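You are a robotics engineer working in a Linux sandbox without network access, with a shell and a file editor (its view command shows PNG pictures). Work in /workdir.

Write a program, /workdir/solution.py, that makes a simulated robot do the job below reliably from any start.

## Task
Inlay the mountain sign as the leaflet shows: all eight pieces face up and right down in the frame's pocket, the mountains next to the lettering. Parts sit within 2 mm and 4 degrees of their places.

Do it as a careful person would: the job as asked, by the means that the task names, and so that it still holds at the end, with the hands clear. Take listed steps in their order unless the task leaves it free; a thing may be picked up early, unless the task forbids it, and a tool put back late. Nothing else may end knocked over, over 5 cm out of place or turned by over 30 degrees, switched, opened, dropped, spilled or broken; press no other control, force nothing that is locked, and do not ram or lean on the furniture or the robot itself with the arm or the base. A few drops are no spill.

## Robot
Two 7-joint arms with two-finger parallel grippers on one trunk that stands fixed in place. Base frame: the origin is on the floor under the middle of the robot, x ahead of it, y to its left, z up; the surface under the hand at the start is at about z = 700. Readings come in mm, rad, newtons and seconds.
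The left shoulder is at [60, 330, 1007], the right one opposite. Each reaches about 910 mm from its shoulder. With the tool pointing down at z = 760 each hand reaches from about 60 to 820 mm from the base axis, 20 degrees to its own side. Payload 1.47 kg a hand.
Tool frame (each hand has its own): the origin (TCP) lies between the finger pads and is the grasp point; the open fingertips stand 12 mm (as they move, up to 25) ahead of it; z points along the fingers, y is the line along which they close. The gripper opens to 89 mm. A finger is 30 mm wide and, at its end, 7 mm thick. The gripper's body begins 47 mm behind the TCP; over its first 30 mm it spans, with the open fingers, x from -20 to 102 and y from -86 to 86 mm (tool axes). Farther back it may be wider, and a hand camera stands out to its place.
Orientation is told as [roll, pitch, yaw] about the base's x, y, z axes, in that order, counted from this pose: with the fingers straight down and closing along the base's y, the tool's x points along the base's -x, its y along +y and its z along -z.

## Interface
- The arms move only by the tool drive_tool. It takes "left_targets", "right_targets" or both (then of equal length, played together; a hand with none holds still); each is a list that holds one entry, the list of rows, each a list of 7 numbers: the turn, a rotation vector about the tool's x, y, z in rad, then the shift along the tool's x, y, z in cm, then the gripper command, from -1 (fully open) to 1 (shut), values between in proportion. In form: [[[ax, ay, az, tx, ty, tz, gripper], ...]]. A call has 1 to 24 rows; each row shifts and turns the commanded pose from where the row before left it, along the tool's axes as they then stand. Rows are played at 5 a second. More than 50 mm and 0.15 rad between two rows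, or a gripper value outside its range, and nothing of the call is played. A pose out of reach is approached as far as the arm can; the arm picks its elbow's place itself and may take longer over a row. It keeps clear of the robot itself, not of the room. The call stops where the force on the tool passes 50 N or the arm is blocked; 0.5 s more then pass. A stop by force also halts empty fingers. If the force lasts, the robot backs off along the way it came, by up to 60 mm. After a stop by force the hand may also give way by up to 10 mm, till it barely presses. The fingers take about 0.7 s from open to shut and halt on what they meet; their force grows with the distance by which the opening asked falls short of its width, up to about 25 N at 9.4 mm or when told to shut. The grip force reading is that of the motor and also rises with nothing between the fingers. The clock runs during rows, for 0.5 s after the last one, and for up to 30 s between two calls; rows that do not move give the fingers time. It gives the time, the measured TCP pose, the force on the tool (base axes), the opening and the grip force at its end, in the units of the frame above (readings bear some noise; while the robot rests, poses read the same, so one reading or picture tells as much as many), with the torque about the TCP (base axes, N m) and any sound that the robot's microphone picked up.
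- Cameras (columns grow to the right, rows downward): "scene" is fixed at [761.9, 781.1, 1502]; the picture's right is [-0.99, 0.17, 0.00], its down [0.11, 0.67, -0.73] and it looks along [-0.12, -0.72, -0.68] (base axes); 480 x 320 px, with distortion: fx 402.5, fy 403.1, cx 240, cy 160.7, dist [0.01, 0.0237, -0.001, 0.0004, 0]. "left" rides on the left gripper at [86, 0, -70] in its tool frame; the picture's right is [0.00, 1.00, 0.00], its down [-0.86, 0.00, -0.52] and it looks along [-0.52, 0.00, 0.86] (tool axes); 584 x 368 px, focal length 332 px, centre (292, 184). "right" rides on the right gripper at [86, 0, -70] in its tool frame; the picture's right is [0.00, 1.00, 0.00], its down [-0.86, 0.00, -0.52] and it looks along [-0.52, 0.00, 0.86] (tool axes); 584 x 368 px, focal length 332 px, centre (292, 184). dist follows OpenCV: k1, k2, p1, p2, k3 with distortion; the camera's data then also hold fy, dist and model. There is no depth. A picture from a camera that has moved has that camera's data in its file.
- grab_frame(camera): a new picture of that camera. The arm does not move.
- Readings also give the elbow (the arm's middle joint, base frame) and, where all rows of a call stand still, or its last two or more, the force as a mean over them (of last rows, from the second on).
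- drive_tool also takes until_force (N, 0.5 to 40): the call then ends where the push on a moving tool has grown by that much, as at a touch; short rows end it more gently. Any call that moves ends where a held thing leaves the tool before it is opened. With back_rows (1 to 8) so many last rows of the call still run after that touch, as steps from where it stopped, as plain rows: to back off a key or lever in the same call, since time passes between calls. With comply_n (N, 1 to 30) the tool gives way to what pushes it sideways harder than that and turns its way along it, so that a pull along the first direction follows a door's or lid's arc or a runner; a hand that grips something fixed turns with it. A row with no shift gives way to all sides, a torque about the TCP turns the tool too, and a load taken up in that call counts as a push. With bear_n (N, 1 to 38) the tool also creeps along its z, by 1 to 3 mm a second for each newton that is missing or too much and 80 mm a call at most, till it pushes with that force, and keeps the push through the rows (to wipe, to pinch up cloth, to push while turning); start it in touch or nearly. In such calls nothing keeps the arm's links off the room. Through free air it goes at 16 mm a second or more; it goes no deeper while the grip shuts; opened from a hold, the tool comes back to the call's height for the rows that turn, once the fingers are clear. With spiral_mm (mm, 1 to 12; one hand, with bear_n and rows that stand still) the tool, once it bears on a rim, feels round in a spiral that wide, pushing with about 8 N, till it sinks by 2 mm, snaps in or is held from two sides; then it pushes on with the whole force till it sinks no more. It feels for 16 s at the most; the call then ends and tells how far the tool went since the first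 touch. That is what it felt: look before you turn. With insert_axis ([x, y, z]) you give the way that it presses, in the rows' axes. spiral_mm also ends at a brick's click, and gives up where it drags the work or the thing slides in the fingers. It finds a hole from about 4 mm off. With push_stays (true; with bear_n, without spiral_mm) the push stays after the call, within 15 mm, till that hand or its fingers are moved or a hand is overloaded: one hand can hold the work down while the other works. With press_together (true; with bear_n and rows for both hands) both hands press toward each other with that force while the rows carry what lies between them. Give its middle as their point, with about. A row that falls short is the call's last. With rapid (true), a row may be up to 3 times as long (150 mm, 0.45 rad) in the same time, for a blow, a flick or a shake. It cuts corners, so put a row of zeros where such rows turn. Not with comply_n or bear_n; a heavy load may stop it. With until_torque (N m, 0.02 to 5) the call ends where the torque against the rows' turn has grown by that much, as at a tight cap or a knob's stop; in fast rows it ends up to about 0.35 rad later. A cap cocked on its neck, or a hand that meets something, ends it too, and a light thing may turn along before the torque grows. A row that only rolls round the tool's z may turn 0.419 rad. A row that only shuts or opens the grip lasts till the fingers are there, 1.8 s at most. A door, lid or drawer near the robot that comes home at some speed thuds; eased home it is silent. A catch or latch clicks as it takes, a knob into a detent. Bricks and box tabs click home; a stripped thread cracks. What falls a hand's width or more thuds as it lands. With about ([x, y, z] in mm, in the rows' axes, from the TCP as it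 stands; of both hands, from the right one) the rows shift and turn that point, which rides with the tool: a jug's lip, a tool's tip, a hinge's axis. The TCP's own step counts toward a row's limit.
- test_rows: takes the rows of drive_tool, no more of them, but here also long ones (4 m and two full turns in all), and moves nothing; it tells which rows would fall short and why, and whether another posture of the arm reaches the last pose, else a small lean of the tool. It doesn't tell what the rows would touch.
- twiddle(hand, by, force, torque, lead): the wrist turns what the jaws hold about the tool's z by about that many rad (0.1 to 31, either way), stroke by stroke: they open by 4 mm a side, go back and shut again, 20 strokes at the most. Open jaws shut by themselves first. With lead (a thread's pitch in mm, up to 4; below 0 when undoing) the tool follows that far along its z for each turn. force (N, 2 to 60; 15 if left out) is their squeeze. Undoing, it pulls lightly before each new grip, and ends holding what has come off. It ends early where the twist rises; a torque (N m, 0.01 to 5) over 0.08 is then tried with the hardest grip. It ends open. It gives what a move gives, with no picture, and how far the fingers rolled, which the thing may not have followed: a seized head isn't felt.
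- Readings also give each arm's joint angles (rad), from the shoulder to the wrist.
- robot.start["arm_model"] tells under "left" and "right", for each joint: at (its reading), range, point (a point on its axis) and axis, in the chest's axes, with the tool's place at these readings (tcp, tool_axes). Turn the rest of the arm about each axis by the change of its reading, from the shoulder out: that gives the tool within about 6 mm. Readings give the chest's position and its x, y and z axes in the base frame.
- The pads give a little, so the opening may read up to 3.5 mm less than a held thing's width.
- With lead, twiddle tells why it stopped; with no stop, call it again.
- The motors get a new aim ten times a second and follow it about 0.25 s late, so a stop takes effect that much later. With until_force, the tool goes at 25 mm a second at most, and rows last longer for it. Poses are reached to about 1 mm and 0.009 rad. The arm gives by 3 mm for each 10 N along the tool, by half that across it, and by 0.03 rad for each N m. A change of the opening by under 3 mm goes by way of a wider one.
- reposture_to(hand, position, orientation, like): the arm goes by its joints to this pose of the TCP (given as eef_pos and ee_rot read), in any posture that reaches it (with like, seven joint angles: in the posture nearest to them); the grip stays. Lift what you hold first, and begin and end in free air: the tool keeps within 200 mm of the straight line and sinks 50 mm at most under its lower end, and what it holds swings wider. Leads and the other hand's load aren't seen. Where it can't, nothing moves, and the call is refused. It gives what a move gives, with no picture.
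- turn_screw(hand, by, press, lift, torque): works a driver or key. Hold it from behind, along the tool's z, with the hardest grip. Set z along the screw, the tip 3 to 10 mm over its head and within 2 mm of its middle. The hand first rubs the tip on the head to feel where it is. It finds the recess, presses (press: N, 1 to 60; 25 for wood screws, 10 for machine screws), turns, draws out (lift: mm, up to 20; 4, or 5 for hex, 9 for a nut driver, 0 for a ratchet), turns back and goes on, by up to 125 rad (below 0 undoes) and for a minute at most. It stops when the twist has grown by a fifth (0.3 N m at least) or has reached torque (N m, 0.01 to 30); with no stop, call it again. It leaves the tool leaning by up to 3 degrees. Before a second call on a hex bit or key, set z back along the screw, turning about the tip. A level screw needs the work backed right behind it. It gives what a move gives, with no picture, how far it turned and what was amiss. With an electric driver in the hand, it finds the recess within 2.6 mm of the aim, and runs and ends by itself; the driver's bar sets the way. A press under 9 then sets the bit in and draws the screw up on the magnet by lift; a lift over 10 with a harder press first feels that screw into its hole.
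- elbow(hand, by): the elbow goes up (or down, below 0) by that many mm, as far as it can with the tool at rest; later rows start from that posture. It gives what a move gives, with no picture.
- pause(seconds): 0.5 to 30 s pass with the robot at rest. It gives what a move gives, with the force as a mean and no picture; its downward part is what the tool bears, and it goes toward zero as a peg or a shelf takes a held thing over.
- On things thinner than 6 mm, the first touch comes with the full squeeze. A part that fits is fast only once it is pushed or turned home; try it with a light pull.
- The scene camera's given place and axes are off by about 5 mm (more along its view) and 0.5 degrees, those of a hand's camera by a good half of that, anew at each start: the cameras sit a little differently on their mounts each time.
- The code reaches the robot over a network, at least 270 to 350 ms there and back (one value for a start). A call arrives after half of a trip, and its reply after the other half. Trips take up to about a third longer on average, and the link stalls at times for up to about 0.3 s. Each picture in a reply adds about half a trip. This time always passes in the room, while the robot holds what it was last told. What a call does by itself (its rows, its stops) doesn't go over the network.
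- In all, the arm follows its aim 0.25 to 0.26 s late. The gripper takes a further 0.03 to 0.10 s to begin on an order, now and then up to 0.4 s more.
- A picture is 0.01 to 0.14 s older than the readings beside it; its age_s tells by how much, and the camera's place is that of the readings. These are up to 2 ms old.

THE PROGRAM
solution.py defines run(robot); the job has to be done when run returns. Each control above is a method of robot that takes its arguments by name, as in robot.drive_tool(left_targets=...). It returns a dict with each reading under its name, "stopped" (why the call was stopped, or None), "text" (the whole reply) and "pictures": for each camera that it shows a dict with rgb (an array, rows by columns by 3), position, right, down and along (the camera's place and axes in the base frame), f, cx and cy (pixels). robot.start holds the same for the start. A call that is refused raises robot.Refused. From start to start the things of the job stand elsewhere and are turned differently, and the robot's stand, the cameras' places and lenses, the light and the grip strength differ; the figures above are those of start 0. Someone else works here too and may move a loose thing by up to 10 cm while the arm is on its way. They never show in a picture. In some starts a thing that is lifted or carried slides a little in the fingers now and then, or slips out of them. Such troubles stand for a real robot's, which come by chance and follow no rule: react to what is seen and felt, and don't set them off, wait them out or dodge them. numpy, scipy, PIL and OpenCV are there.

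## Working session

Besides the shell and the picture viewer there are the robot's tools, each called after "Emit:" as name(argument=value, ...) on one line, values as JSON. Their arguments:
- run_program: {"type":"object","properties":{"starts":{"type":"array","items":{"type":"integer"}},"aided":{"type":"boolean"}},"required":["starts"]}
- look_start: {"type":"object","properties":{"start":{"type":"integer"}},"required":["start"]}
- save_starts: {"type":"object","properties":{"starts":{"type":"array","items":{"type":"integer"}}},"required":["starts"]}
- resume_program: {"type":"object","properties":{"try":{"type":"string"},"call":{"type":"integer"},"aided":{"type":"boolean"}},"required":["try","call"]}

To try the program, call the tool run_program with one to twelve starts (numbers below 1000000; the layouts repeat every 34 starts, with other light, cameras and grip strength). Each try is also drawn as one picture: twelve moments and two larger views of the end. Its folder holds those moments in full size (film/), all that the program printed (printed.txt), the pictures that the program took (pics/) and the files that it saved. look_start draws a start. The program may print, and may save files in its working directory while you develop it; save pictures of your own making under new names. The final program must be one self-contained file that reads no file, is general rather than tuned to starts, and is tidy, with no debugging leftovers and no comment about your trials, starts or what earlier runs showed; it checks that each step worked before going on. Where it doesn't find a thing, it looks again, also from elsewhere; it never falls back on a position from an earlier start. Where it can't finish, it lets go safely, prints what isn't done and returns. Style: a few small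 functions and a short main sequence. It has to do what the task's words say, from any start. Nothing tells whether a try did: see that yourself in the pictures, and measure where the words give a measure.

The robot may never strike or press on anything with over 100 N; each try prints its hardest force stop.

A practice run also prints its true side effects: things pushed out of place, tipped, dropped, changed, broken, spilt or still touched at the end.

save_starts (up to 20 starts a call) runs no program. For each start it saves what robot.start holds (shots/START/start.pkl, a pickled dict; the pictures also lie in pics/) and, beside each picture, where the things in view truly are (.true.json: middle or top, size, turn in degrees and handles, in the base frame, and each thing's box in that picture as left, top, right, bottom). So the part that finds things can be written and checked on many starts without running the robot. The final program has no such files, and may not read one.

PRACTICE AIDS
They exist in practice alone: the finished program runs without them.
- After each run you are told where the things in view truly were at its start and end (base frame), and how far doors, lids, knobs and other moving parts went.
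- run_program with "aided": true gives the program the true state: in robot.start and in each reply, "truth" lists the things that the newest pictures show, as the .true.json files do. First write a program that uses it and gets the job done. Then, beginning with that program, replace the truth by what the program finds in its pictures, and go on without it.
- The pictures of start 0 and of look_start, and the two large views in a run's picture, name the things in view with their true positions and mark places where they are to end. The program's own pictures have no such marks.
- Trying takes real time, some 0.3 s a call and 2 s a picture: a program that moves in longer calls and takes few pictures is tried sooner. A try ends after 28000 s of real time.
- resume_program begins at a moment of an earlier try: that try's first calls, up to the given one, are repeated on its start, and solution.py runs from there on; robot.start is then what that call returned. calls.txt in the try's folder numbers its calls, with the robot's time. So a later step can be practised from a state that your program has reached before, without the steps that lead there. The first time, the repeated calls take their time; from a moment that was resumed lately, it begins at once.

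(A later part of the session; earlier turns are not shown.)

```bash
cd /workdir; cat src/c_arm.py src/d_plan.py
```

```text
# ---------------------------------------------------------------- the arms

UPPER_ARM, FOREARM, FOREARM_KINK, WRIST_OFFSET, TOOL_LENGTH = 297.7, 351.2, 0.222, 76.0, 246.6
EASY_STRETCH, FULL_STRETCH, ROLL_LIMIT = 630.0, 642.0, 2.75
OPEN, SHUT = 89.0, 0.0
YAW_STEP = np.radians(0.5)          # the arm takes its aim in such steps, and in whole mm
TOUCH = 4.0                         # newtons
HIGH = 1030.0                       # the hands pass over everything at this height


def tool(azimuth, lean=0.0):
    """Fingers down, the camera looking along the azimuth, the tips swung that way by lean."""
    return turn(z=azimuth) @ turn(y=-lean) @ np.diag([-1.0, 1, -1, 1])


def fingertip(gap):
    """How far the fingertips stand ahead of the TCP: they move on arcs."""
    return np.sqrt(55 ** 2 - (gap / 2 - 9) ** 2) - 29.3


def hand_boxes(gap):
    """Boxes round the hand and its finger at y > 0, as lower and upper corners in tool axes."""
    tip, inner = fingertip(gap), gap / 2
    return np.array([[(-15, inner, tip - 17), (15, inner + 7.5, tip)],
                     [(-16, inner, tip - 45), (16, inner + 14, tip - 17)],
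                     [(-20, 0, tip - 110), (20, inner + 38, tip - 45)],
                     [(20, -20, -115), (103, 20, -47)],
                     [(-38, -55, -150), (38, 55, -77)],
                     [(-48, -48, -290), (48, 48, -150)]])


def box_distance(boxes, points):
    """Distances to the nearest box. The last two, the gripper's body and the wrist, are round."""
    radii = np.r_[np.zeros(len(boxes) - 2), 25, 48][:, None]
    beyond = np.maximum(boxes[:, None, 0] - points, points - boxes[:, None, 1])
    flat = beyond[..., :2] + radii[..., None]
    across = np.linalg.norm(np.maximum(flat, 0), axis=2) + np.minimum(flat.max(2), 0) - radii
    outside = np.hypot(np.maximum(across, 0), np.maximum(beyond[..., 2], 0))
    return (outside + np.minimum(np.maximum(across, beyond[..., 2]), 0)).min(0)


def glide(start, end, laps=0, step=40.0):
    """Poses on a straight line, eased in and out, with so many extra turns about the tool."""
    axis = np.cross(start[:3, 2], end[:3, 2])
    swing = unit(axis) * np.arctan2(np.linalg.norm(axis), start[:3, 2] @ end[:3, 2])
    spin = heading(inverse(turn(*swing) @ start) @ end) + 2 * np.pi * laps
    way = end[:3, 3] - start[:3, 3]
    rows = max(np.linalg.norm(way) / step, np.hypot(spin, np.linalg.norm(swing)) / 0.14)
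    shares = np.ones(max(1, int(np.ceil(rows))))
    shares = np.r_[0.5, shares, 0.5] if rows > 1 else shares
    poses = []
    for share in np.cumsum(shares) / shares.sum():
        pose = turn(*swing * share) @ start @ turn(z=spin * share)
        pose[:3, 3] = start[:3, 3] + way * share
        poses.append(pose)
    return poses


class Arm:
    def __init__(self, robot, side):
        self.robot, self.side = robot, side
        self.reading = robot.start
        self.gap = OPEN                     # the opening last asked for
        self.shoulder = (np.array(robot.start["chest position"])
                         + robot.start["arm_model"][side]["point"][0])
        picture = robot.start["pictures"][side]
        self.white = table_white(picture["rgb"])
        self.given_mount = inverse(self.pose) @ camera_pose(picture)
        self.mount = self.given_mount       # refined by calibrate()
        self.calibrated = False
        self.load = None                    # the piece in the fingers

    def read(self, name):
        return self.reading[f"{self.side}_{name}"]

    @property
    def pose(self):
        pose = shift(*self.read("eef_pos"))
        pose[:3, :3] = Rotation.from_euler("xyz", self.read("ee_rot")).as_matrix()
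        return pose @ tool(0)

    @property
    def roll(self):
        """The last joint's angle about the tool's z."""
        return self.read("joint angles")[6] * (1 if self.side == "right" else -1)

    @property
    def slump(self):
        """How far the arm's posture is from the one that is planned with, told by the last joint."""
        return abs(self.roll - self.posture(self.pose)[1])

    @property
    def twisted(self):
        """Whether the shoulder or the wrist is turning over."""
        angles = self.read("joint angles")
        return abs(angles[2]) > 1.2 or angles[5] < 0.15 or self.slump > 0.6

    @property
    def holding(self):
        return self.gap == SHUT and self.read("finger_gap") > 10

    @property
    def lowest(self):
        """The height of the fingertips' lowest corner."""
        tip = fingertip(self.read("finger_gap"))
        return apply(self.pose, np.array([(-15, 0, tip), (15, 0, tip)]))[:, 2].min()

    def posture(self, pose):
        """Stretch from shoulder to wrist, last joint's angle, wrist and forearm, elbow up."""
        x, _, z, tcp = pose[:3].T
        flange = tcp - TOOL_LENGTH * z
        forearm = unit(flange - self.shoulder)
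        for _ in range(3):
            outward = unit(forearm - (forearm @ z) * z)
            wrist = flange - WRIST_OFFSET * outward
            stretch = np.linalg.norm(wrist - self.shoulder)
            line = (wrist - self.shoulder) / stretch
            cosine = (stretch ** 2 + FOREARM ** 2 - UPPER_ARM ** 2) / (2 * stretch * FOREARM)
            bend = np.arccos(min(cosine, 1)) + FOREARM_KINK
            forearm = line * np.cos(bend) - unit([0, 0, 1] - line * line[2]) * np.sin(bend)
        return stretch, np.arctan2(-outward @ pose[:3, 1], outward @ x), wrist, forearm

    def reaches(self, pose, limit=EASY_STRETCH):
        stretch, roll, _, forearm = self.posture(pose)
        parts = apply(pose, np.array([(0, 0, 0), (100, 0, -80), (0, 0, -TOOL_LENGTH)]))
        return (260 < stretch < limit and abs(roll) < ROLL_LIMIT and forearm @ pose[:3, 2] < 0.93
                and parts[:, 0].min() > self.shoulder[0] + 140)

    def line(self, start, roll, end, step=40.0):
        """A glide that turns the way the last joint allows, and that joint's angle at its end."""
        rolls = np.unwrap([roll] + [self.posture(p)[1] for p in [start] + glide(start, end)])
        final = self.posture(end)[1]
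        return glide(start, end, round((final - rolls[-1]) / (2 * np.pi)), step), final

    def rows(self, poses):
        grip = 1 - 2 * self.gap / OPEN
        steps = [inverse(a) @ b for a, b in zip([self.pose] + poses, poses)]
        return [[*map(float, rotvec(s)), *map(float, s[:3, 3] / 10), float(grip)] for s in steps]

    def can_follow(self, legs):
        """Ask the robot whether it gets through these paths, one after the other."""
        each = 24 // len(legs)
        poses = [leg[k] for leg in legs
                 for k in np.unique(np.linspace(-1, len(leg) - 1, each + 1)[1:].clip(0).astype(int))]
        reply = self.robot.test_rows(**{f"{self.side}_targets": [self.rows(poses)]})
        return "short" not in reply["text"]

    def drive(self, poses, rest=0, **options):
        """Go through the poses. Returns why the robot stopped early, or None."""
        rows = self.rows(poses + poses[-1:] * rest)
        for first in range(0, len(rows), 24):
            targets = {f"{self.side}_targets": [rows[first:first + 24]]}
            self.reading = self.robot.drive_tool(**targets, **options)
            if self.load and ("left the tool" in (self.reading["stopped"] or "") or not self.holding):
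                self.load.pose = self.pose @ inverse(self.load.grasp)
                self.load.pose[2, 3] = TABLE
                name, self.load = self.load.name, None
                raise Trouble(f"the {name} slipped out of the fingers")
            if self.reading["stopped"]:
                break
        return self.reading["stopped"]

    def follow(self, poses):
        """Go through free air."""
        stopped = self.drive(poses, rest=2)
        if stopped or apart(self.pose, poses[-1])[0] > 10 or apart(self.pose, poses[-1])[1] > 0.08:
            raise Trouble(stopped or f"the {self.side} arm fell short")

    def raise_elbow(self):
        if self.slump > 0.2:
            self.reading = self.robot.elbow(hand=self.side, by=200)

    def unwind(self, pose):
        """Go by the joints to a pose with the fingers down just ahead of the shoulder."""
        roll = self.posture(pose)[1] * (1 if self.side == "right" else -1)
        self.reading = self.robot.reposture_to(
            hand=self.side, position=pose[:3, 3].tolist(), like=[0, -0.8, 0, 2.5, 0, 1.5, float(roll)],
            orientation=[0, 0, float(heading(pose @ tool(0)))])

    def move(self, pose, step=15.0):
        self.follow(glide(self.pose, pose, step=step))

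    def feel(self, pose, force, step=4.0):
        """Go slowly toward a pose and stop at a touch. Returns whether something stopped it."""
        return bool(self.drive(glide(self.pose, pose, step=step), until_force=force))

    def settle(self, pose):
        """Bring what is under the fingertips as near as the arm's whole steps allow."""
        below = np.array([0, 0, 35.0])
        for _ in range(3):
            now = self.pose
            yaw = YAW_STEP * np.round(0.85 * heading(pose @ inverse(now)) / YAW_STEP)
            now[:3, :3] = turn(z=yaw)[:3, :3] @ now[:3, :3]
            step = np.round((apply(pose, below) - apply(now, below)) * [0.85, 0.85, 0.75])
            if not (yaw or step.any()):
                break
            self.drive([shift(*step) @ now])

    def grip(self, gap):
        self.gap, self.load = gap, None
        self.drive([self.pose], rest=1)

    def look(self):
        return View(self, self.robot.grab_frame(camera=self.side)["pictures"][self.side])


# ---------------------------------------------------------------- planning

PINCH, DEEP = 6.0, 12.0             # how far below a piece's face the fingertips grip
WIDTH = STRIP - 2 * KERF


class Bench:
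    """What is known of the work place, and which arm is at work."""

    def __init__(self, robot):
        self.arms = [Arm(robot, "left"), Arm(robot, "right")]
        self.frame = Frame()
        self.pieces = [Piece(strip, sky) for sky in (False, True) for strip in range(4)]
        self.others = np.zeros((0, 3))      # points on everything else that stands up
        self.ground = []                    # places where things were seen to lie on the table
        self.active = self.plan = None
        self.surveyed = False
        self.refresh()

    @property
    def inlaid(self):
        return [piece for piece in self.pieces if piece.inlaid]

    @property
    def level(self):
        """The table's height."""
        return TABLE if self.frame.pose is None else self.frame.pose[2, 3]

    def refresh(self, without=None):
        """Gather the points that the hand has to keep clear of, each with a margin."""
        for piece in self.inlaid:
            piece.pose = self.frame.pose @ piece.slot
        things = [t for t in [self.frame, *self.pieces] if t.pose is not None and t is not without]
        known = np.concatenate([np.zeros((0, 3))] + [apply(t.pose, t.skin) for t in things])
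        self.points = np.r_[known, self.others]
        self.margins = np.r_[np.zeros(len(known)), np.clip((self.others[:, 2] - TABLE) / 30, 0, 3)]
        self.tree = cKDTree(self.points)

    def clearance(self, arm, pose, gap, load=None, above=0.0):
        """Free distance round the hand, its forearm and its load (points in tool axes)."""
        boxes = hand_boxes(gap)
        up = pose[2, :3] * [1, 0, 1] - [0, abs(pose[2, 1]), 0]
        heights = np.minimum(boxes[:, 0] * up, boxes[:, 1] * up).sum(1) + pose[2, 3] - TABLE
        _, _, wrist, forearm = arm.posture(pose)
        links = wrist - np.outer([0, 70, 140, 210], forearm)
        free = min(30.0, 10 * (heights[:2].min() - 1), heights[2:].min() - 5,
                   self.tree.query(links, distance_upper_bound=99)[0].min() - 68)
        if load is not None:
            free = min(free, self.tree.query(apply(pose, load), distance_upper_bound=40)[0].min() - 3)
        local = apply(inverse(pose), self.points)
        local[:, 1] = np.abs(local[:, 1])
        near = ((local > boxes[:, 0].min(0) - 30) & (local < boxes[:, 1].max(0) + 30)).all(axis=1)
        near &= self.points[:, 2] > above
        if near.any():
            free = min(free, (box_distance(boxes, local[near]) - self.margins[near]).min())
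        return free


def raised(arm, pose, height):
    """The pose lifted to a height, and drawn toward the shoulder as far as the arm needs."""
    pose = shift(z=max(0, height - pose[2, 3])) @ pose
    inward = unit((arm.shoulder - pose[:3, 3]) * [1, 1, 0])
    for _ in range(40):
        if arm.posture(pose)[0] < FULL_STRETCH:
            break
        pose = shift(*inward * 8) @ pose
    return pose


def detours(arm, start, end):
    """Lists of stops between two poses: straight, then ever higher and farther drawn back."""
    yield [start, end]
    for height in [*np.arange(max(start[2, 3], end[2, 3]), HIGH, 35), HIGH]:
        for back in ((0, 0), (70, 0), (0, 70), (140, 0), (0, 140), (140, 140)):
            stops = [pose @ shift(z=-by) for pose, by in zip((start, end), back)]
            if max(pose[2, 3] for pose in stops) <= height + 70:
                yield [start, *(raised(arm, pose, height) for pose in stops), end]


def route(bench, arm, start, roll, end, gap, load=None):
    """The lowest clear way between two poses in free air, as a list of poses."""
    wanted = min([18] + [bench.clearance(arm, p, gap, load) for p in (start, end)]) - 2
    best, aligned = (min(wanted, 2) - 1, None), arm.posture(start)[3] @ start[:3, 2]
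    for stops in detours(arm, start, end):
        path, angle, free = [], roll, wanted
        for a, b in zip(stops, stops[1:]):
            if np.abs(a - b).max() > 1e-3:
                leg, angle = arm.line(a, angle, b, step=40.0 if load is None else 30.0)
                path += leg
        for pose in path:
            if arm.posture(pose)[3] @ pose[:3, 2] > max(0.96, aligned):
                free = -np.inf              # the wrist would turn over
            if free > best[0]:
                free = min(free, bench.clearance(arm, pose, gap, load))
        if free == wanted:
            return path or [end]
        best = max(best, (free, path), key=lambda way: way[0])
    if best[1] is None:
        raise Trouble("no clear way")
    return best[1]


def sidesteps(arm, pose):
    """Three poses a little apart, for seeing in depth."""
    right, down = (pose @ arm.mount)[:3, :2].T
    outward = pose[:3, 3] - arm.shoulder
    return [shift(*65 * step) @ pose
            for step in (np.zeros(3), down * np.sign(down[2]), right * -np.sign(right @ outward))]


def stations(bench, view, count=7):
    """High poses of a hand from which the space round the frame is best seen, taken together."""
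    arm, view, middle = view.arm, copy.copy(view), bench.frame.pose[:3, 3]
    space = np.mgrid[-360:361:60, -360:361:60, 0:281:140].reshape(3, -1).T
    space = space[np.hypot(*space[:, :2].T) < 385] + middle
    poses, merits = [], []
    for x, y, azimuth, lean in itertools.product(range(-400, 1, 100), range(-300, 301, 100),
                                                 np.arange(12) * np.pi / 6, (-0.3, 0.1, 0.45, 0.75)):
        steps = sidesteps(arm, shift(middle[0] + x, middle[1] + y, HIGH) @ tool(azimuth, lean))
        if not all(arm.reaches(pose, EASY_STRETCH - 30) for pose in steps):
            continue
        sight = space - (steps[0] @ arm.mount)[:3, 3]
        distance = np.linalg.norm(sight, axis=1)
        merit = np.minimum(1, 450 / distance) * (distance > 220)
        merit *= np.where(space[:, 2] > middle[2], 1, -1.5 * sight[:, 2] / distance)
        for view.hand in steps:
            merit *= view.shows(view.project(np.eye(4), space), 12)
        poses.append(steps[0])
        merits.append(merit)
    chosen = []
    for _ in range(count):
        covered = np.max([np.zeros(len(space))] + [merits[k] for k in chosen], axis=0)
        chosen.append(np.maximum(merits, covered).sum(1).argmax())
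    return sorted((poses[k] for k in chosen), key=lambda pose: arm.posture(pose)[1] * -np.sign(arm.roll))


def viewpoints(bench, arm, target, distance, roll=None, lean=0.0, lowest=TABLE + 60):
    """Hand poses with the camera aimed at a point, those near this roll and lean first."""
    roll, found = arm.roll if roll is None else roll, []
    for azimuth, extra in itertools.product(np.radians(np.arange(0, 360, 15)),
                                            (0, -0.2, 0.2, -0.4, 0.4)):
        pose = tool(azimuth, lean + extra)
        pose = shift(*target - apply(pose @ arm.mount, np.array([0, 0, distance]))) @ pose
        if arm.reaches(pose, EASY_STRETCH - 15) and pose[2, 3] > lowest:
            found.append((abs(arm.posture(pose)[1] - roll) + 5 * abs(extra), pose))
    return (pose for _, pose in sorted(found, key=lambda f: f[0])
            if bench.clearance(arm, pose, OPEN) > 25)


def touching(bench, arm, point):
    """The handiest clear pose of the hand with the shut fingertips on a point."""
    found = []
    for azimuth, lean in itertools.product(np.arange(16) * np.pi / 8, (0, 0.15, -0.15, 0.3, -0.3)):
        pose = tool(heading(bench.frame.pose) + azimuth, lean)
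        tip = np.array([12 * np.sign(lean), 0, fingertip(SHUT)])
        pose = shift(*point - apply(pose, tip) + [0, 0, 3 * np.sin(abs(lean))]) @ pose
        if arm.reaches(pose, EASY_STRETCH + 5) and arm.reaches(shift(z=40) @ pose, FULL_STRETCH):
            found.append((abs(arm.posture(pose)[1] - arm.roll) + 4 * abs(lean), pose))
    for _, pose in sorted(found, key=lambda f: f[0]):
        if bench.clearance(arm, pose, SHUT, above=point[2] + 3) > 2:
            return pose
    raise Trouble("no room for the fingertips")


def pad_points(width, azimuth, lean, depth):
    """Tool pose that puts the pads' lowest corner so deep under z = 0, and the pad under z = 0."""
    pad = np.mgrid[-15:15.1:1.0, 0:1, -30:0.1:0.5].reshape(3, -1).T + [0, 0, fingertip(width)]
    pose = tool(azimuth, lean)
    pad = apply(pose, pad)
    rise = -depth - pad[:, 2].min()
    return shift(z=rise) @ pose, pad[pad[:, 2] + rise < 0]


def pinch(piece, azimuth, lean):
    """Tool pose in a piece's axes for a grip on the top of its two parallel sides.

    The fingers then fit over the neighbours: they stay short of the piece's underside by more
    than the pocket is shallower than it, and beside a sky piece they stay behind the peaks.
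    """
    pose, pad = pad_points(WIDTH, azimuth, lean, PINCH)
    ys = np.sort(piece.outline[:, 1])
    if piece.sky:
        along = ys[1] + 4 - pad_points(WIDTH, azimuth, lean, DEEP)[1][:, 1].min()
    else:
        along = min(0, ys[2] - 14) - pad[:, 1].mean()
    across = (piece.outline[:, 0].min() + piece.outline[:, 0].max()) / 2
    return shift(across, along, piece.height) @ pose


def jaws(piece):
    """Lines along which a piece can be squeezed: direction, middle, its depth, width and strain."""
    half = piece.height / 2
    yield np.array([0, 0, 1.0]), np.array([0, 0, half]), DEEP + 7, piece.height, 0.0
    square = [np.arctan2(*(b - a)[::-1]) % np.pi for a, b, _ in sides(piece.outline)]
    for azimuth in np.unique(np.round(np.r_[square, np.arange(24) * np.pi / 24], 5)):
        along, across = apply(turn(z=-azimuth), at_height(piece.outline, 0)).T[:2]
        width = np.ptp(across)
        one, other = along[across < across.min() + 0.01], along[across > across.max() - 0.01]
        low, high = max(one.min(), other.min()), min(one.max(), other.max())
        if low - high < 0.25 * width and width < OPEN - 9:
            spot = np.clip(0, low + 8, high - 8) if high - low > 16 else (low + high) / 2
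            middle = apply(turn(z=azimuth), np.array([spot, across.min() + width / 2, half]))
            strain = 0.4 * (4 - len(one) - len(other)) + 4 * max(0, low - high) / width
            yield turn(z=azimuth)[:3, 1], middle, half, width, strain


def holds(piece):
    """Deep grips from above on a piece as it lies: the tool's pose in its axes, width and strain."""
    up = piece.pose[2, :3]
    for line, middle, depth, width, strain in jaws(piece):
        steep = line @ up
        if abs(steep) < 0.7:
            top, axes = unit(up - steep * line), np.eye(4)
            axes[:3] = np.c_[np.cross(line, top), line, top, middle + depth * top]
            for flip, lean in itertools.product((0, np.pi), np.radians(np.arange(-45, 46, 5))):
                pose, pad = pad_points(width, flip, lean, DEEP + 4 * abs(lean))
                yield (axes @ shift(*-pad[:, :2].mean(0)) @ pose, width,
                       strain + 2 * abs(lean) + 2 * abs(steep))


def attitudes(piece):
    """How a piece may be let go, and the cost: flat, leaning to fall face up, on its square end."""
    yield np.eye(4), 0.0
    if slant(piece.pose) > 0.3:
        for _, _, (x, y) in sides(piece.outline):
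            yield turn(-0.7 * y, 0.7 * x), 3.0
    if slant(piece.pose) > 2:
        yield turn(x=-np.pi / 2 if piece.sky else np.pi / 2), 6.0


class Plan:
    """One pick and place: the tool's pose in the piece's axes, and where the piece is to go."""

    def __init__(self, arm, grasp, width, cost, limit, goal=None):
        self.arm, self.grasp, self.width, self.cost, self.limit = arm, grasp, width, cost, limit
        self.goal = goal                    # a pose on the table, or None for its slot
        self.gap = None


def hover(pose):
    """Where the hand waits before a grasp: back along the fingers, with the piece in view."""
    return pose @ shift(z=-60)


def overhead(arm, pose):
    """Where the hand comes down from to reach this pose over the frame."""
    return raised(arm, pose, pose[2, 3] + 50)


def room_to_grasp(bench, plan, place):
    """The best opening of the fingers for a piece at a place, and the clearance with it."""
    pose, best = place @ plan.grasp, (-np.inf, None)
    if not (plan.arm.reaches(pose, plan.limit) and plan.arm.reaches(hover(pose), plan.limit)):
        return best
    for spare in (9.0, 6.0, 3.5):
        gap = min(OPEN, plan.width + 2 * spare)
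        free = (gap - plan.width) / 2 - 1
        for back in (0, 30, 60):
            if free > max(best[0], 0):
                free = min(free, bench.clearance(plan.arm, pose @ shift(z=-back), gap))
        best = max(best, (free, gap))
        if not -7 < free < 5:
            break
    return best


def slot_plans(bench, piece):
    """Pinches with which an arm can put a piece into its slot, the most comfortable first."""
    plans = []
    for arm, azimuth, lean in itertools.product(bench.arms, (np.pi / 2, -np.pi / 2),
                                                np.radians(np.arange(-20, 21, 4))):
        grasp = pinch(piece, azimuth, lean)
        pose = bench.frame.pose @ piece.slot @ grasp
        if not (arm.reaches(pose, EASY_STRETCH + 5) and arm.reaches(shift(z=50) @ pose, FULL_STRETCH)):
            continue
        free = bench.clearance(arm, pose, WIDTH + 10, above=TABLE + 42)
        if free > 4:
            cost = (12 * lean ** 2 + 2 * abs(lean) + max(0, arm.posture(pose)[0] - 600) / 50
                    + max(0, 20 - free) / 10 + 0.4 * (arm is not bench.active)
                    + 0.3 * (not arm.calibrated))
            plans.append(Plan(arm, grasp, WIDTH, cost, EASY_STRETCH + 5))
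    return sorted(plans, key=lambda p: p.cost)


def direct_plans(bench, piece):
    """Ways to take a piece from where it lies straight into its slot."""
    plans, possible = [], slot_plans(bench, piece) if slant(piece.pose) < 0.05 else []
    for plan in possible:
        if plan.cost > possible[0].cost + 1.5:
            break
        free, plan.gap = room_to_grasp(bench, plan, piece.pose)
        if free >= 2:
            rolls = [plan.arm.posture(place @ plan.grasp)[1]
                     for place in (piece.pose, bench.frame.pose @ piece.slot)]
            extra = max(0, 5 - free) / 5 + 0.1 * abs(rolls[0] - rolls[1])
            plans.append((plan.cost + extra, plan))
    return [plan for _, plan in sorted(plans, key=lambda p: p[0])]


def free_spots(bench):
    """Points of the table among the places where things have lain, the roomiest first."""
    hull = cv2.convexHull(np.array(bench.ground, np.float32))
    (x0, y0), (x1, y1) = hull.min(0)[0], hull.max(0)[0]
    spots = np.array([p for p in itertools.product(np.arange(x0, x1, 12.0), np.arange(y0, y1, 12.0))
                      if cv2.pointPolygonTest(hull, tuple(map(float, p)), True) > -5])
    room = cKDTree(bench.points[:, :2]).query(spots)[0]
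    chosen = []
    for spot in spots[np.argsort(-room)][:(room > 30).sum()]:
        if all(np.linalg.norm(spot - other) > 30 for other in chosen):
            chosen.append(spot)
    return chosen[:12]


def resting_place(bench, piece, plan):
    """Where a piece held by this plan can be laid so that it can be inlaid from there."""
    onward, best = slot_plans(bench, piece)[:8], (np.inf, None)
    ground = cKDTree(bench.points[:, :2])
    for (attitude, effort), spot, extra in itertools.product(
            attitudes(piece), free_spots(bench), (0, -0.5, 0.5, -1, 1, -2, 2, np.pi)):
        flat = shift(*spot, bench.level) @ turn(z=heading(bench.frame.pose) + extra)
        place = flat @ shift(z=-apply(attitude, piece.corners)[:, 2].min()) @ attitude
        margin = ground.query(apply(flat, piece.skin)[:, :2])[0].min()
        cost = effort + 0.3 * abs(extra) + max(0, 25 - margin) / 15
        if margin < 8 or cost >= best[0] or room_to_grasp(bench, plan, place)[0] < 4:
            continue
        then = next((p for p in onward if room_to_grasp(bench, p, flat)[0] >= 4), None)
        cost += then.cost - onward[0].cost if then else 5
        best = min(best, (cost, place), key=lambda b: b[0])
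    return best[1]


def fetch_plans(bench, piece):
    """Ways to bring a piece from an awkward place to a better one on the table."""
    plans = []
    for arm, (grasp, width, strain) in itertools.product(bench.arms, list(holds(piece))):
        effort = min((cost for attitude, cost in attitudes(piece) if (attitude @ grasp)[2, 2] < -0.62),
                     default=np.inf)
        plan = Plan(arm, grasp, width, strain + effort, FULL_STRETCH)
        free, plan.gap = room_to_grasp(bench, plan, piece.pose)
        if free > 0 and effort < np.inf:
            plan.cost += (max(0, 6 - free) / 2 + 0.3 * (arm is not bench.active)
                          + max(0, arm.posture(piece.pose @ grasp)[0] - 615) / 30)
            plans.append(plan)
    for plan in sorted(plans, key=lambda p: p.cost)[:15]:
        plan.goal = resting_place(bench, piece, plan)
        if plan.goal is not None:
            yield plan
```

```bash
cd /workdir; cat src/e_job.py src/f_work.py; cat dev/logpatch.py dev/off.py dev/t8.py
```

```text
# ---------------------------------------------------------------- looking round

def way_to(bench, arm, pose):
    if arm.load is None:
        return route(bench, arm, arm.pose, arm.roll, pose, arm.gap)
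    load = apply(inverse(arm.load.grasp), arm.load.shell)
    return route(bench, arm, arm.pose, arm.roll, pose, arm.read("finger_gap"), load)


def travel(bench, arm, pose):
    arm.follow(way_to(bench, arm, pose))
    arm.raise_elbow()


def try_travel(bench, arm, pose):
    """Go to a pose if there is a way and the robot says that it gets through."""
    try:
        path = way_to(bench, arm, pose)
    except Trouble:
        return False
    if not arm.can_follow([path]):
        return False
    arm.follow(path)
    arm.raise_elbow()
    return True


def rise(bench, arm):
    if arm.pose[2, 3] < HIGH - 10:
        travel(bench, arm, raised(arm, arm.pose, HIGH))


def park(bench, arm):
    """Take a hand up and back to its shoulder, out of the other's way."""
    place = shift(arm.shoulder[0] + 250, arm.shoulder[1] * 1.05, HIGH + 10)
    poses = [place @ tool(azimuth) for azimuth in np.radians(np.arange(0, 360, 10))]
    pose = min(filter(arm.reaches, poses), key=lambda p: abs(arm.posture(p)[1] - arm.roll))
    if arm.twisted:
        arm.drive(way_to(bench, arm, raised(arm, arm.pose, HIGH)))
        if arm.pose[2, 3] < HIGH - 40:
            raise Trouble(f"the {arm.side} arm does not come up")
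        arm.unwind(pose)
    elif apart(arm.pose, place)[0] > 30:
        if not bench.surveyed:
            rise(bench, arm)
        travel(bench, arm, pose)


def use(bench, arm):
    if bench.active is not arm:
        park(bench, next(other for other in bench.arms if other is not arm))
        bench.active = arm
    arm.raise_elbow()
    if arm.twisted:
        park(bench, arm)
    if not bench.surveyed:
        rise(bench, arm)


def look_at(bench, arm, target, distance, **wishes):
    """Take a picture of a point from the first viewpoint that the arm gets to."""
    for pose in itertools.islice(viewpoints(bench, arm, target, distance, **wishes), 0, 30, 2):
        if try_travel(bench, arm, pose):
            return arm.look()
    raise Trouble("no viewpoint")


def nearest_arm(bench, point):
    return min(bench.arms, key=lambda arm: np.linalg.norm(point - arm.shoulder))


def find_frame(bench, views):
    """Look for the frame in these views, then from high over the rest of the table."""
    sweep = iter([(550, 150), (550, -150), (550, 400), (700, 0), (400, 0), (550, -400)])
    spread = FLAT if bench.surveyed else LEVEL
    while True:
        found = [s for view in views for s in sightings(bench.frame, [view], bench.level, spread)]
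        score, pose = max(found, key=lambda s: s[0], default=(0, None))
        log("frame", [round(s[0], 2) for s in found], pose)
        if score > 0.65:
            bench.frame.pose = pose
            return bench.refresh()
        spot = next(sweep, None)
        if spot is None:
            raise Trouble("the frame is not in sight")
        target = np.array([*spot, TABLE])
        use(bench, nearest_arm(bench, target))
        views = [look_at(bench, bench.active, target, 480, lowest=HIGH - 10)]


def circle(bench, arm, target, distance):
    """Three near pictures of a point from different sides."""
    arm.gap, side = SHUT, np.sign(arm.roll)
    return [look_at(bench, arm, target, distance * share, roll=side * roll, lean=lean)
            for roll, lean, share in ((0.9, -0.2, 1.0), (1.8, 0.15, 1.0), (2.5, -0.3, 1.1))]


def touch(bench, arm, point, above):
    """Feel down onto a point with the shut fingertips. Returns how much higher they stop."""
    pose = touching(bench, arm, point)
    arm.gap = SHUT
    travel(bench, arm, shift(z=above) @ pose)
    arm.feel(shift(z=-9) @ pose, TOUCH, step=2.0)
    log("touched", arm.pose[2, 3] - pose[2, 3], arm.read("wrist_force"), arm.reading["stopped"])
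    return arm.pose[2, 3] - pose[2, 3]


def calibrate(bench, arm, views=()):
    """Find how the camera sits on the hand, from near views of the frame and a touch on it."""
    frame, reaches = bench.frame, (16, 8, 4, 3, 2, 2)
    near = circle(bench, arm, apply(frame.pose, np.array([0, 0, RIM])), 240)
    views = [view.behind(bench.inlaid) for view in [*views, *near]]
    pose, support = fit(frame, frame.pose, views, FLAT if bench.surveyed else LEVEL, reaches, mount=True)
    log("mount", support, pose)
    if support < 0.6:
        arm.mount = arm.given_mount
        raise Trouble("the frame does not look the same from all sides")
    frame.pose = pose
    bench.refresh()
    if not bench.surveyed:
        height = touch(bench, arm, apply(pose, np.array([0, -64, RIM])), 20)
        arm.move(overhead(arm, arm.pose))
        if abs(height) > 5:
            raise Trouble("the frame does not feel as high as it looks")
        frame.pose, support = fit(frame, shift(z=height) @ pose, views, FLAT, reaches, mount=True)
    log("calibrated", arm.side, support, inverse(arm.given_mount) @ arm.mount, frame.pose)
    arm.calibrated = True
    return near


def ready(bench, arm):
    use(bench, arm)
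    if not arm.calibrated:
        calibrate(bench, arm)


def find_pieces(bench, views):
    """Give each loose piece that lies flat in view the best sighting that fits no other better."""
    loose = [piece for piece in bench.pieces if not piece.inlaid]
    found = [(score, piece, pose) for piece in loose
             for score, pose in sightings(piece, views, bench.level, FLAT)]
    seen = []
    for score, piece, pose in sorted(found, key=lambda f: -f[0]):
        taken = any(apart(pose, other.pose)[0] < 25 for other in seen + bench.inlaid)
        if score > 0.72 and piece not in seen and not taken:
            log("found", piece.name, score, pose)
            piece.pose = pose
            seen.append(piece)
    own = [apply(t.pose, t.skin) for t in [bench.frame, *seen]]
    bench.others = bench.others[cKDTree(np.concatenate(own)).query(bench.others)[0] > 15]
    bench.ground += [t.pose[:2, 3] for t in [bench.frame, *seen]]
    bench.refresh()
    return seen


def note_obstacles(bench, scans, clouds):
    """Keep the stereo points that stand over the table, in company, and apart from the frame."""
    points = np.concatenate([apply(scan[0].camera, cloud) for scan, cloud in zip(scans, clouds)])
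    points = points[(points[:, 2] > bench.level + 10) & (points[:, 2] < HIGH - 35)]
    points = points[np.unique(np.round(points / 4), axis=0, return_index=True)[1]]
    points = points[cKDTree(points).query_ball_point(points, 20, return_length=True) >= 12]
    bench.others = points[cKDTree(apply(bench.frame.pose, bench.frame.skin)).query(points)[0] > 15]
    bench.refresh()


def survey(bench):
    """Find the frame, the pieces and whatever else stands near them."""
    find_frame(bench, [arm.look() for arm in bench.arms])
    arm = nearest_arm(bench, bench.frame.pose[:3, 3])
    arm.gap = OPEN
    use(bench, arm)
    scans = [[arm.look() for step in sidesteps(arm, pose) if try_travel(bench, arm, step)]
             for pose in stations(bench, arm.look())]
    scans = [scan for scan in scans if len(scan) == 3]
    if len(scans) < 4:
        raise Trouble("too few viewpoints")
    views = [scan[0] for scan in scans]
    arm.white = table_white(np.concatenate([view.rgb for view in views]))
    clouds = [stereo(scan[0], scan[1:]) for scan in scans]
    find_frame(bench, views)
    note_obstacles(bench, scans, clouds)
    near = calibrate(bench, arm, views)
    note_obstacles(bench, scans, clouds)
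    find_pieces(bench, views + near)
    bench.surveyed = True


def seek(bench, piece):
    """Find the frame again, then a piece: where it was last, and else all round the frame."""
    bench.refresh()
    use(bench, bench.active)
    find_frame(bench, [look_at(bench, bench.active, bench.frame.pose[:3, 3], 380)])
    spots = [apply(bench.frame.pose, 210 * np.array([np.cos(angle), np.sin(angle), 0]))
             for angle in np.arange(6) * np.pi / 3 - np.pi / 2]
    spots.insert(0, (bench.frame.pose @ piece.slot)[:3, 3])
    for spot in spots if piece.pose is None else [piece.pose[:3, 3], *spots]:
        target = np.r_[spot[:2], bench.level + RIM]
        arm = next((arm for arm in (bench.active, *bench.arms)
                    if list(viewpoints(bench, arm, target, 300))), None)
        if arm is None:
            continue
        ready(bench, arm)
        views = circle(bench, arm, target, 280)
        if piece in find_pieces(bench, views):
            return
        others = [t for t in [bench.frame, *bench.pieces] if t is not piece and t.pose is not None]
        pose, support = locate(piece, views, others, spot[:2], bench.level)
        log("located", piece.name, support, pose, None if pose is None else inverse(bench.frame.pose @ piece.slot) @ pose)
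        if support > 0.7:
            piece.pose = pose
            return bench.refresh()
    raise Trouble(f"the {piece.name} is not in sight")


# ---------------------------------------------------------------- handling the pieces

# Offsets from each piece's slot along the frame's x and y: where it comes down beside its
# neighbours, where it enters the pocket after easing them aside, and where it is let go.
WAYS_IN = {False: [((1.5, 1.5), (1.2, 1.2), (-0.5, -0.6)),
                   ((2.5, 1.5), (-0.5, 1.5), (-0.5, -0.6)),
                   ((2.5, 1.5), (-0.7, 1.5), (-0.7, -0.6)),
                   ((3.0, 1.5), (-1.0, 1.5), (-0.5, -0.6))],
           True: [((-3.0, 1.5), (0.9, -0.7), (0.0, 0.0)),
                  ((2.5, 4.5), (0.3, -1.1), (0.0, 0.0)),
                  ((2.5, 4.5), (0.0, -1.1), (0.0, 0.0)),
                  ((3.5, 1.5), (-0.6, -0.6), (0.0, 0.0))]}
HELD = np.array([1, 1, 0.2, 0.01, 0.003, 0.003])        # spreads of a piece that sits fast
SLID = np.array([10, 1, 6, 0.01, 0.3, 0.01])            # and of one that slides, in tool axes


def track(thing, pose, view, spread):
    """The pose of a thing that is where it is expected, or nearly so."""
    fits = [fit(thing, pose, [view], spread, (4, 3, 2))]
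    if fits[0][1] < 0.8:
        fits.append(fit(thing, pose, [view], spread, (24, 12, 6, 4, 3, 2)))
    found, support = max(fits, key=lambda f: f[1] + 0.08 * (f is fits[0]))
    log("  track", thing.name, [f[1] for f in fits], inverse(pose) @ found)
    if support < 0.6:
        raise Trouble(f"the {thing.name} is not where it was")
    return found


def watch(arm):
    """See how the piece sits in the fingers. Returns the view."""
    view, piece = arm.look(), arm.load
    expected = view.hand @ inverse(piece.grasp)
    pose, support = fit(piece, expected, [view], HELD, (4, 3, 2))
    log("  watch", piece.name, support, inverse(expected) @ pose)
    if support < 0.75:
        slid, other = fit(piece, expected, [view], SLID, (24, 12, 6, 4, 3, 2), axes=piece.grasp)
        moved = np.abs(view.project(slid, piece.corners) - view.project(pose, piece.corners)).max()
        log("  slid?", other, moved, inverse(expected) @ slid)
        if other > support + 0.15 and moved > 4:
            pose, support = slid, other
    if support < 0.35:
        raise Trouble(f"the {piece.name} sits badly in the fingers")
    piece.pose, piece.grasp = pose, inverse(pose) @ view.hand
    return view


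def feasible(bench, piece, plan):
    """Whether there is a way through all poses of a plan, and the robot says that it gets through."""
    arm, take = plan.arm, piece.pose @ plan.grasp
    leave = (bench.frame.pose @ piece.slot if plan.goal is None else plan.goal) @ plan.grasp
    arrive = overhead(arm, leave) if plan.goal is None else hover(leave)
    try:
        come = route(bench, arm, arm.pose, arm.roll, hover(take), plan.gap)
        carry = route(bench, arm, hover(take), arm.posture(take)[1], arrive, plan.width,
                      apply(inverse(plan.grasp), piece.shell))
    except Trouble:
        return False
    return arm.can_follow([come, [take], [hover(take), *carry], [leave]])


def choose_plan(bench, piece):
    bench.refresh(without=piece)
    for plan in itertools.chain(direct_plans(bench, piece)[:6], fetch_plans(bench, piece)):
        bench.refresh()
        ready(bench, plan.arm)
        bench.refresh(without=piece)
        log("PLAN", piece.name, plan.arm.side, plan.cost, plan.width, plan.gap, plan.grasp, plan.goal)
        if feasible(bench, piece, plan):
            return plan
    raise Trouble(f"no way to get hold of the {piece.name}")


def pick(bench, piece, plan):
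    arm = plan.arm
    arm.gap = plan.gap
    travel(bench, arm, hover(piece.pose @ plan.grasp))
    if abs(piece.pose[2, 3] - bench.level) < 2 and slant(piece.pose) < 0.05:
        flat = shift(*piece.pose[:2, 3], bench.level) @ turn(z=heading(piece.pose))
        piece.pose = track(piece, flat, arm.look(), FLAT)
    pose = piece.pose @ plan.grasp
    if arm.feel(pose, TOUCH):
        arm.move(hover(pose))
        raise Trouble(f"the fingers met something beside the {piece.name}")
    arm.settle(pose)
    arm.grip(plan.width - 2)
    arm.grip(SHUT)
    piece.grasp = inverse(piece.pose) @ arm.pose
    log("gripped", arm.read("finger_gap"), plan.width, inverse(plan.grasp) @ piece.grasp, arm.read("wrist_force"))
    if not -5 < arm.read("finger_gap") - plan.width < 3 or arm.pose[2, 3] > pose[2, 3] + 1.5:
        arm.grip(plan.gap)
        arm.move(hover(pose))
        raise Trouble(f"the fingers missed the {piece.name}")
    arm.load, piece.pressed = piece, False
    arm.move(hover(shift(z=4) @ pose), step=12)
    watch(arm)


def lay(bench, plan, place):
    """Set the held piece down on the table and let go of it."""
    arm, piece = plan.arm, plan.arm.load
    pose = place @ piece.grasp
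    travel(bench, arm, hover(pose))
    if not arm.feel(shift(z=6) @ pose, TOUCH):
        arm.feel(shift(z=-4) @ pose, TOUCH, step=1.0)
    log("laid", inverse(place) @ arm.pose @ inverse(piece.grasp))
    if arm.pose[2, 3] > pose[2, 3] + 12:
        arm.move(hover(pose))
        bench.others = np.r_[bench.others, apply(place, piece.face[::5] * [1, 1, 0.6])]
        raise Trouble(f"something lies where the {piece.name} was to be laid")
    piece.pose = place
    arm.grip(plan.gap)
    arm.move(hover(arm.pose))


def put_aside(bench, plan):
    """Lay the held piece down wherever there is room."""
    piece = plan.arm.load
    bench.refresh(without=piece)
    place = resting_place(bench, piece, plan)
    if place is None:
        raise Trouble(f"no room to lay the {piece.name} down")
    lay(bench, plan, place)


def insert(bench, arm):
    """Start the held piece into its slot and let go of it there."""
    def hand(offset, height):
        """The hand's pose with the piece's underside so high over the frame's face."""
        return bench.frame.pose @ shift(*offset, RIM - FLOOR + height) @ piece.slot @ piece.grasp

    def look():
        view = watch(arm).behind([piece, *bench.inlaid])
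        bench.frame.pose = track(bench.frame, bench.frame.pose, view, SETTLED)
        bench.refresh(without=piece)

    def where():
        return inverse(hand((0, 0), 0) @ inverse(piece.grasp)) @ arm.pose @ inverse(piece.grasp), arm.lowest - face, arm.read("wrist_force"), bool(arm.reading["stopped"])

    piece = arm.load
    face = bench.level + FLOOR + piece.height       # as far as the fingertips can go down
    beside, first, rest = np.array(WAYS_IN[piece.sky][piece.strip])
    x, y = 1.2 * unit(first - beside)
    travel(bench, arm, overhead(arm, hand(beside, FLOOR - RIM)))
    for aim in first + [(0, 0), (x, y), (x - y, y + x), (x + y, y - x)]:
        look()
        arm.move(hand(beside, 20))
        arm.settle(hand(beside, 20))
        if not arm.feel(shift(z=-17) @ arm.pose, TOUCH, step=3.0):
            look()
            arm.feel(hand(aim, 2), 2 * TOUCH, step=1.5)
            arm.settle(hand(aim, 2))
            log("aimed", *where())
            arm.feel(shift(z=face - 1.5 - arm.lowest) @ arm.pose, 1.5 * TOUCH, step=1.0)
        log("entered", *where())
        if arm.pose[2, 3] < hand(aim, -1)[2, 3]:
            step = hand(rest, 0)[:2, 3] - arm.pose[:2, 3]
            arm.feel(shift(*step, 1) @ arm.pose, TOUCH, step=1.0)
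            log("rested", *where())
            piece.pose = bench.frame.pose @ piece.slot
            arm.grip(WIDTH + 7)
            return arm.move(shift(z=14) @ arm.pose)
        arm.move(shift(z=hand(aim, 22)[2, 3] - arm.pose[2, 3]) @ arm.pose)
    raise Trouble(f"the {piece.name} does not go into its slot")


def press(bench, arm, piece):
    """Push a piece home with the shut fingertips, and feel that it is right down."""
    spot, slot = np.array([0, 4 * piece.sky, piece.height]), bench.frame.pose @ piece.slot
    bench.refresh(without=piece)
    start, home = apply(piece.pose, spot), apply(slot, spot)
    height = touch(bench, arm, start, 16) + start[2] - home[2]
    if height > 1.5 and apart(piece.pose, slot)[0] > 1:
        slid = shift(*home[:2]) @ turn(z=heading(inverse(piece.pose) @ slot)) @ shift(*-start[:2])
        arm.drive(glide(arm.pose, slid @ arm.pose, step=1.0), rest=3, bear_n=TOUCH)
        height = arm.lowest - home[2]
        log("slid", height, arm.read("wrist_force"))
    piece.pressed, piece.inlaid = True, abs(height) < 1.5
    arm.move(overhead(arm, arm.pose))
    if not piece.inlaid:
        raise Trouble(f"the {piece.name} is not right down")


def advance(bench, piece):
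    """Inlay a piece, or first bring it to a place from where that can be done."""
    distance, angle = apart(piece.pose, bench.frame.pose @ piece.slot)
    if distance < (2.2 if piece.pressed else 9) and angle < 0.3:
        return press(bench, bench.active, piece)
    bench.plan = plan = choose_plan(bench, piece)
    pick(bench, piece, plan)
    if plan.goal is None:
        insert(bench, plan.arm)
        press(bench, plan.arm, piece)
    else:
        lay(bench, plan, plan.goal)
        if slant(plan.goal) > 0.05:
            seek(bench, piece)


def free_hand(bench):
    """Draw the working hand back, and lay down what it holds."""
    arm = bench.active
    if arm.pose[2, 3] < bench.level + 90:
        arm.feel(raised(arm, arm.pose @ shift(z=-20), arm.pose[2, 3] + 30), 3 * TOUCH)
    if arm.load:
        put_aside(bench, bench.plan)


def recover(bench, piece):
    free_hand(bench)
    seek(bench, piece)


def persist(robot, step, remedy, tries):
    """Call step until it returns without trouble, with the remedy in between."""
    for attempt in range(tries):
        try:
            if attempt:
                remedy()
            return step()
        except (Trouble, robot.Refused) as trouble:
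            print(f"Looking again: {trouble}.")
    raise Trouble("too many tries")


def inlay(bench, piece):
    if piece.pose is None:
        raise Trouble(f"the {piece.name} has not been seen yet")
    for _ in range(5):
        if not piece.inlaid:
            advance(bench, piece)
    if not piece.inlaid:
        raise Trouble(f"the {piece.name} cannot be brought to a handy place")


def withdraw(bench):
    free_hand(bench)
    bench.refresh()
    park(bench, bench.active)


def run(robot):
    bench = Bench(robot)
    try:
        persist(robot, lambda: survey(bench), lambda: free_hand(bench), 3)
        for piece in bench.pieces:
            persist(robot, lambda: inlay(bench, piece), lambda: recover(bench, piece), 7)
    except Trouble as trouble:
        print(f"Giving up: {trouble}.")
    try:
        persist(robot, lambda: withdraw(bench), lambda: None, 3)
    except Trouble:
        print("Not done: the hand could not be drawn back.")
    for piece in bench.pieces:
        if not piece.inlaid:
            print(f"Not done: the {piece.name} is not inlaid.")
import pickle as _pk
np.set_printoptions(precision=2,suppress=True,linewidth=200)
def _fmt(x):
    if isinstance(x,str): return x[:70]
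    if isinstance(x,np.ndarray) and x.shape==(4,4):
        r=rotvec(x)
        if abs(x[2,2])>.5 and x[2,2]>0: return f"<{x[0,3]:.1f} {x[1,3]:.1f} {x[2,3]:.1f} yaw {np.degrees(heading(x)):.1f} tilt {np.degrees(x[2,0]):.1f},{np.degrees(x[2,1]):.1f}>"
        return f"<{x[0,3]:.1f} {x[1,3]:.1f} {x[2,3]:.1f} az {np.degrees(np.arctan2(-x[1,0],-x[0,0])):.1f} z {x[0,2]:.2f},{x[1,2]:.2f}>"
    if isinstance(x,(float,np.floating)): return f"{x:.2f}"
    if isinstance(x,(list,tuple)): return '['+' '.join(map(_fmt,x))+']'
    return str(x)
_S={'n':0,'clock':0,'views':[]}
def log(*a): print(f"[{_S['n']} {_S['clock']:.0f}s]",*map(_fmt,a))
class _Proxy:
    def __init__(s,r): s._r=r; s.start=r.start; s.Refused=r.Refused
    def __getattr__(s,k):
        f=getattr(s._r,k)
        def g(**kw):
            _S['n']+=1; r=f(**kw); _S['clock']=r.get('clock',_S['clock'])
            if k=='test_rows' and 'short' in r['text']: print('  test:',r['text'][:300])
            if r.get('stopped') and 'as much as was asked' not in r['stopped']: print('  STOP',r['stopped'][:200])
            return r
        return g
_look=Arm.look
def _look2(self):
    pic=self.robot.grab_frame(camera=self.side)["pictures"][self.side]
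    _S['views'].append(dict(n=_S['n'],side=self.side,pic={k:v for k,v in pic.items() if k!='rgb'},jpg=cv2.imencode('.png',pic['rgb'])[1],given=self.given_mount,mount=self.mount,white=self.white,gap=self.read("finger_gap")))
    return View(self,pic)
Arm.look=_look2
_follow=Arm.follow
def _follow2(self,poses):
    try: _follow(self,poses)
    finally:
        if len(poses)>6:
            s,r,_,_=self.posture(self.pose)
            log('  at',self.side,self.pose,f'stretch {s:.0f} roll {r:.2f}/{self.roll:.2f}')
Arm.follow=_follow2
_track=track
def track(thing,pose,view,*a,**k):
    r=None
    try:
        r=_track(thing,pose,view,*a,**k); return r
    finally: _S.setdefault('tracks',[]).append((len(_S['views'])-1,thing.name,pose,r))
_run=run
_Bench=Bench
class Bench(_Bench):
    def __init__(s,r): _Bench.__init__(s,r); _S['bench']=s
def run(robot):
    try: _run(_Proxy(robot))
    finally:
        b=_S.get('bench')
        _pk.dump(dict(views=_S['views'],others=b.others,tracks=_S.get('tracks'),poses=[t.pose for t in [b.frame,*b.pieces]],ground=b.ground),open('dbg.pkl','wb'))
import sys,time,pickle,json,glob; sys.path.insert(0,'/workdir/dev')
from truth import *
exec(''.join(open(f).read() for f in sorted(glob.glob('/workdir/src/[a-f]_*.py'))))
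exec(open('/workdir/dev/draw.py').read())
np.set_printoptions(precision=2,suppress=True,linewidth=200)
def log(*a): print(*a)
class R:
    def __init__(s,i): s.start=load(i)
def dbg(run,start=None):
    d=pickle.load(open(glob.glob(f'/workdir/runs/{run}*/dbg.pkl')[0],'rb'))
    i=int(glob.glob(f'/workdir/runs/{run}*')[0].split('start')[-1])
    b=Bench(R(i%34 if i%34<24 else 0))
    V=[]
    for v in d['views']:
        a=b.arms[v['side']=='right']; a.given_mount=v['given']; a.mount=v['mount']; a.white=v['white']
    for v in d['views']:
        a=b.arms[v['side']=='right']
        a.reading=dict(a.reading); a.reading[a.side+'_finger_gap']=v.get('gap',0)
        V.append(View(a,dict(v['pic'],rgb=cv2.imdecode(v['jpg'],1)))); V[-1].n=v['n']
    for t,p in zip([b.frame,*b.pieces],d['poses']): t.pose=p
    b.others=d.get('others',np.zeros((0,3))); b.ground=d['ground']; b.refresh()
    return b,V,d
def montage(ims,cols=2):
    ims=list(ims)
    while len(ims)%cols: ims.append(np.zeros_like(ims[0]))
    return np.vstack([np.hstack(ims[k:k+cols]) for k in range(0,len(ims),cols)])
def save(name,im): cv2.imwrite('/workdir/dev/'+name,np.ascontiguousarray(im[...,::-1]))
def topmap(b,extra=()):
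    s=1.4; im=np.full((1120,1120,3),255,np.uint8)
    def px(p): return (int((400-p[1])*s),int((1100-p[0])*s))
    for g in range(-400,1200,100):
        cv2.line(im,px((g,-500)),px((g,500)),(230,230,230)); cv2.line(im,px((0,g)),px((1200,g)),(230,230,230))
        cv2.putText(im,str(g),px((g,395)),0,.4,(0,0,0)); cv2.putText(im,str(g),px((310,g)),0,.4,(0,0,0))
    P=b.points[np.argsort(b.points[:,2])]
    for p in P:
        c=cv2.applyColorMap(np.uint8([[np.clip(np.sqrt(max(0,p[2]-700)/280)*255,0,255)]]),cv2.COLORMAP_JET)[0,0][::-1]
        cv2.circle(im,px(p),1,tuple(map(int,c)),-1)
    for t in [b.frame,*b.pieces]:
        if t.pose is not None: cv2.polylines(im,[np.array([px(p) for p in apply(t.pose,at_height(t.outline,0))])],True,(0,0,0))
    for poly,c in extra: cv2.polylines(im,[np.array([px(p) for p in poly])],True,c)
    return im
def scatter(P,xr,yr,s=2.5,C=None,polys=()):
    im=np.full((int((yr[1]-yr[0])*s),int((xr[1]-xr[0])*s),3),255,np.uint8)
    px=lambda p:(int((p[0]-xr[0])*s),int((yr[1]-p[1])*s))
    for g in range(-2000,2000,20):
        c=(200,200,200) if g%100==0 else (238,238,238)
        cv2.line(im,px((g,yr[0])),px((g,yr[1])),c); cv2.line(im,px((xr[0],g)),px((xr[1],g)),c)
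        if g%100==0: cv2.putText(im,str(g),px((g,yr[0]+2)),0,.4,(0,0,0)); cv2.putText(im,str(g),px((xr[0],g)),0,.4,(0,0,0))
    for k,p in enumerate(P): cv2.circle(im,px(p),1,(0,0,200) if C is None else tuple(map(int,C[k])),-1)
    for poly,c in polys: cv2.polylines(im,[np.array([px(p) for p in poly])],True,c)
    return im
exec(open('/workdir/dev/world.py').read())
# dry run of the planner through all pieces
def az(p): return round(np.degrees(np.arctan2(-p[1,0],-p[0,0])))
for i in map(int,sys.argv[1:]):
    b=world(i); out=[]; t0=time.time()
    for n,piece in zip(NAMES,b.pieces):
        for rep in range(3):
            b.refresh(without=piece); plan=None; t=time.time(); skipped=0
            for p in itertools.chain(direct_plans(b,piece)[:6],fetch_plans(b,piece)):
                arm=p.arm; take=piece.pose@p.grasp
                leave=(b.frame.pose@piece.slot if p.goal is None else p.goal)@p.grasp
                arrive=overhead(arm,leave) if p.goal is None else hover(leave)
                try:
                    s=shift(*b.frame.pose[:2,3],800)@tool(-.6)
                    come=route(b,arm,s,arm.posture(s)[1],hover(take),p.gap)
                    carry=route(b,arm,hover(take),arm.posture(take)[1],arrive,p.width,apply(inverse(p.grasp),piece.shell))
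                except Trouble: skipped+=1; continue
                plan=p; break
            if plan is None: out.append(f'{n}:NONE'); break
            b.active=arm; free=room_to_grasp(b,plan,piece.pose)[0]
            lean=round(np.degrees(np.arccos(-take[2,2]))); top=max(q[2,3] for q in carry)
            out.append(f"{n}{arm.side[0].upper()}{'' if plan.goal is None else '*w%d'%plan.width}"+(f' l{lean}' if lean else '')+(f' f{free:.0f}' if free<5 else '')+(f' z{top:.0f}' if top>830 else '')+(f' skip{skipped}' if skipped else '')+(f' {time.time()-t:.0f}s' if time.time()-t>4 else ''))
            if plan.goal is None: break
            piece.pose=plan.goal
        piece.inlaid=True
    print(i,' | '.join(out),flush=True)
```

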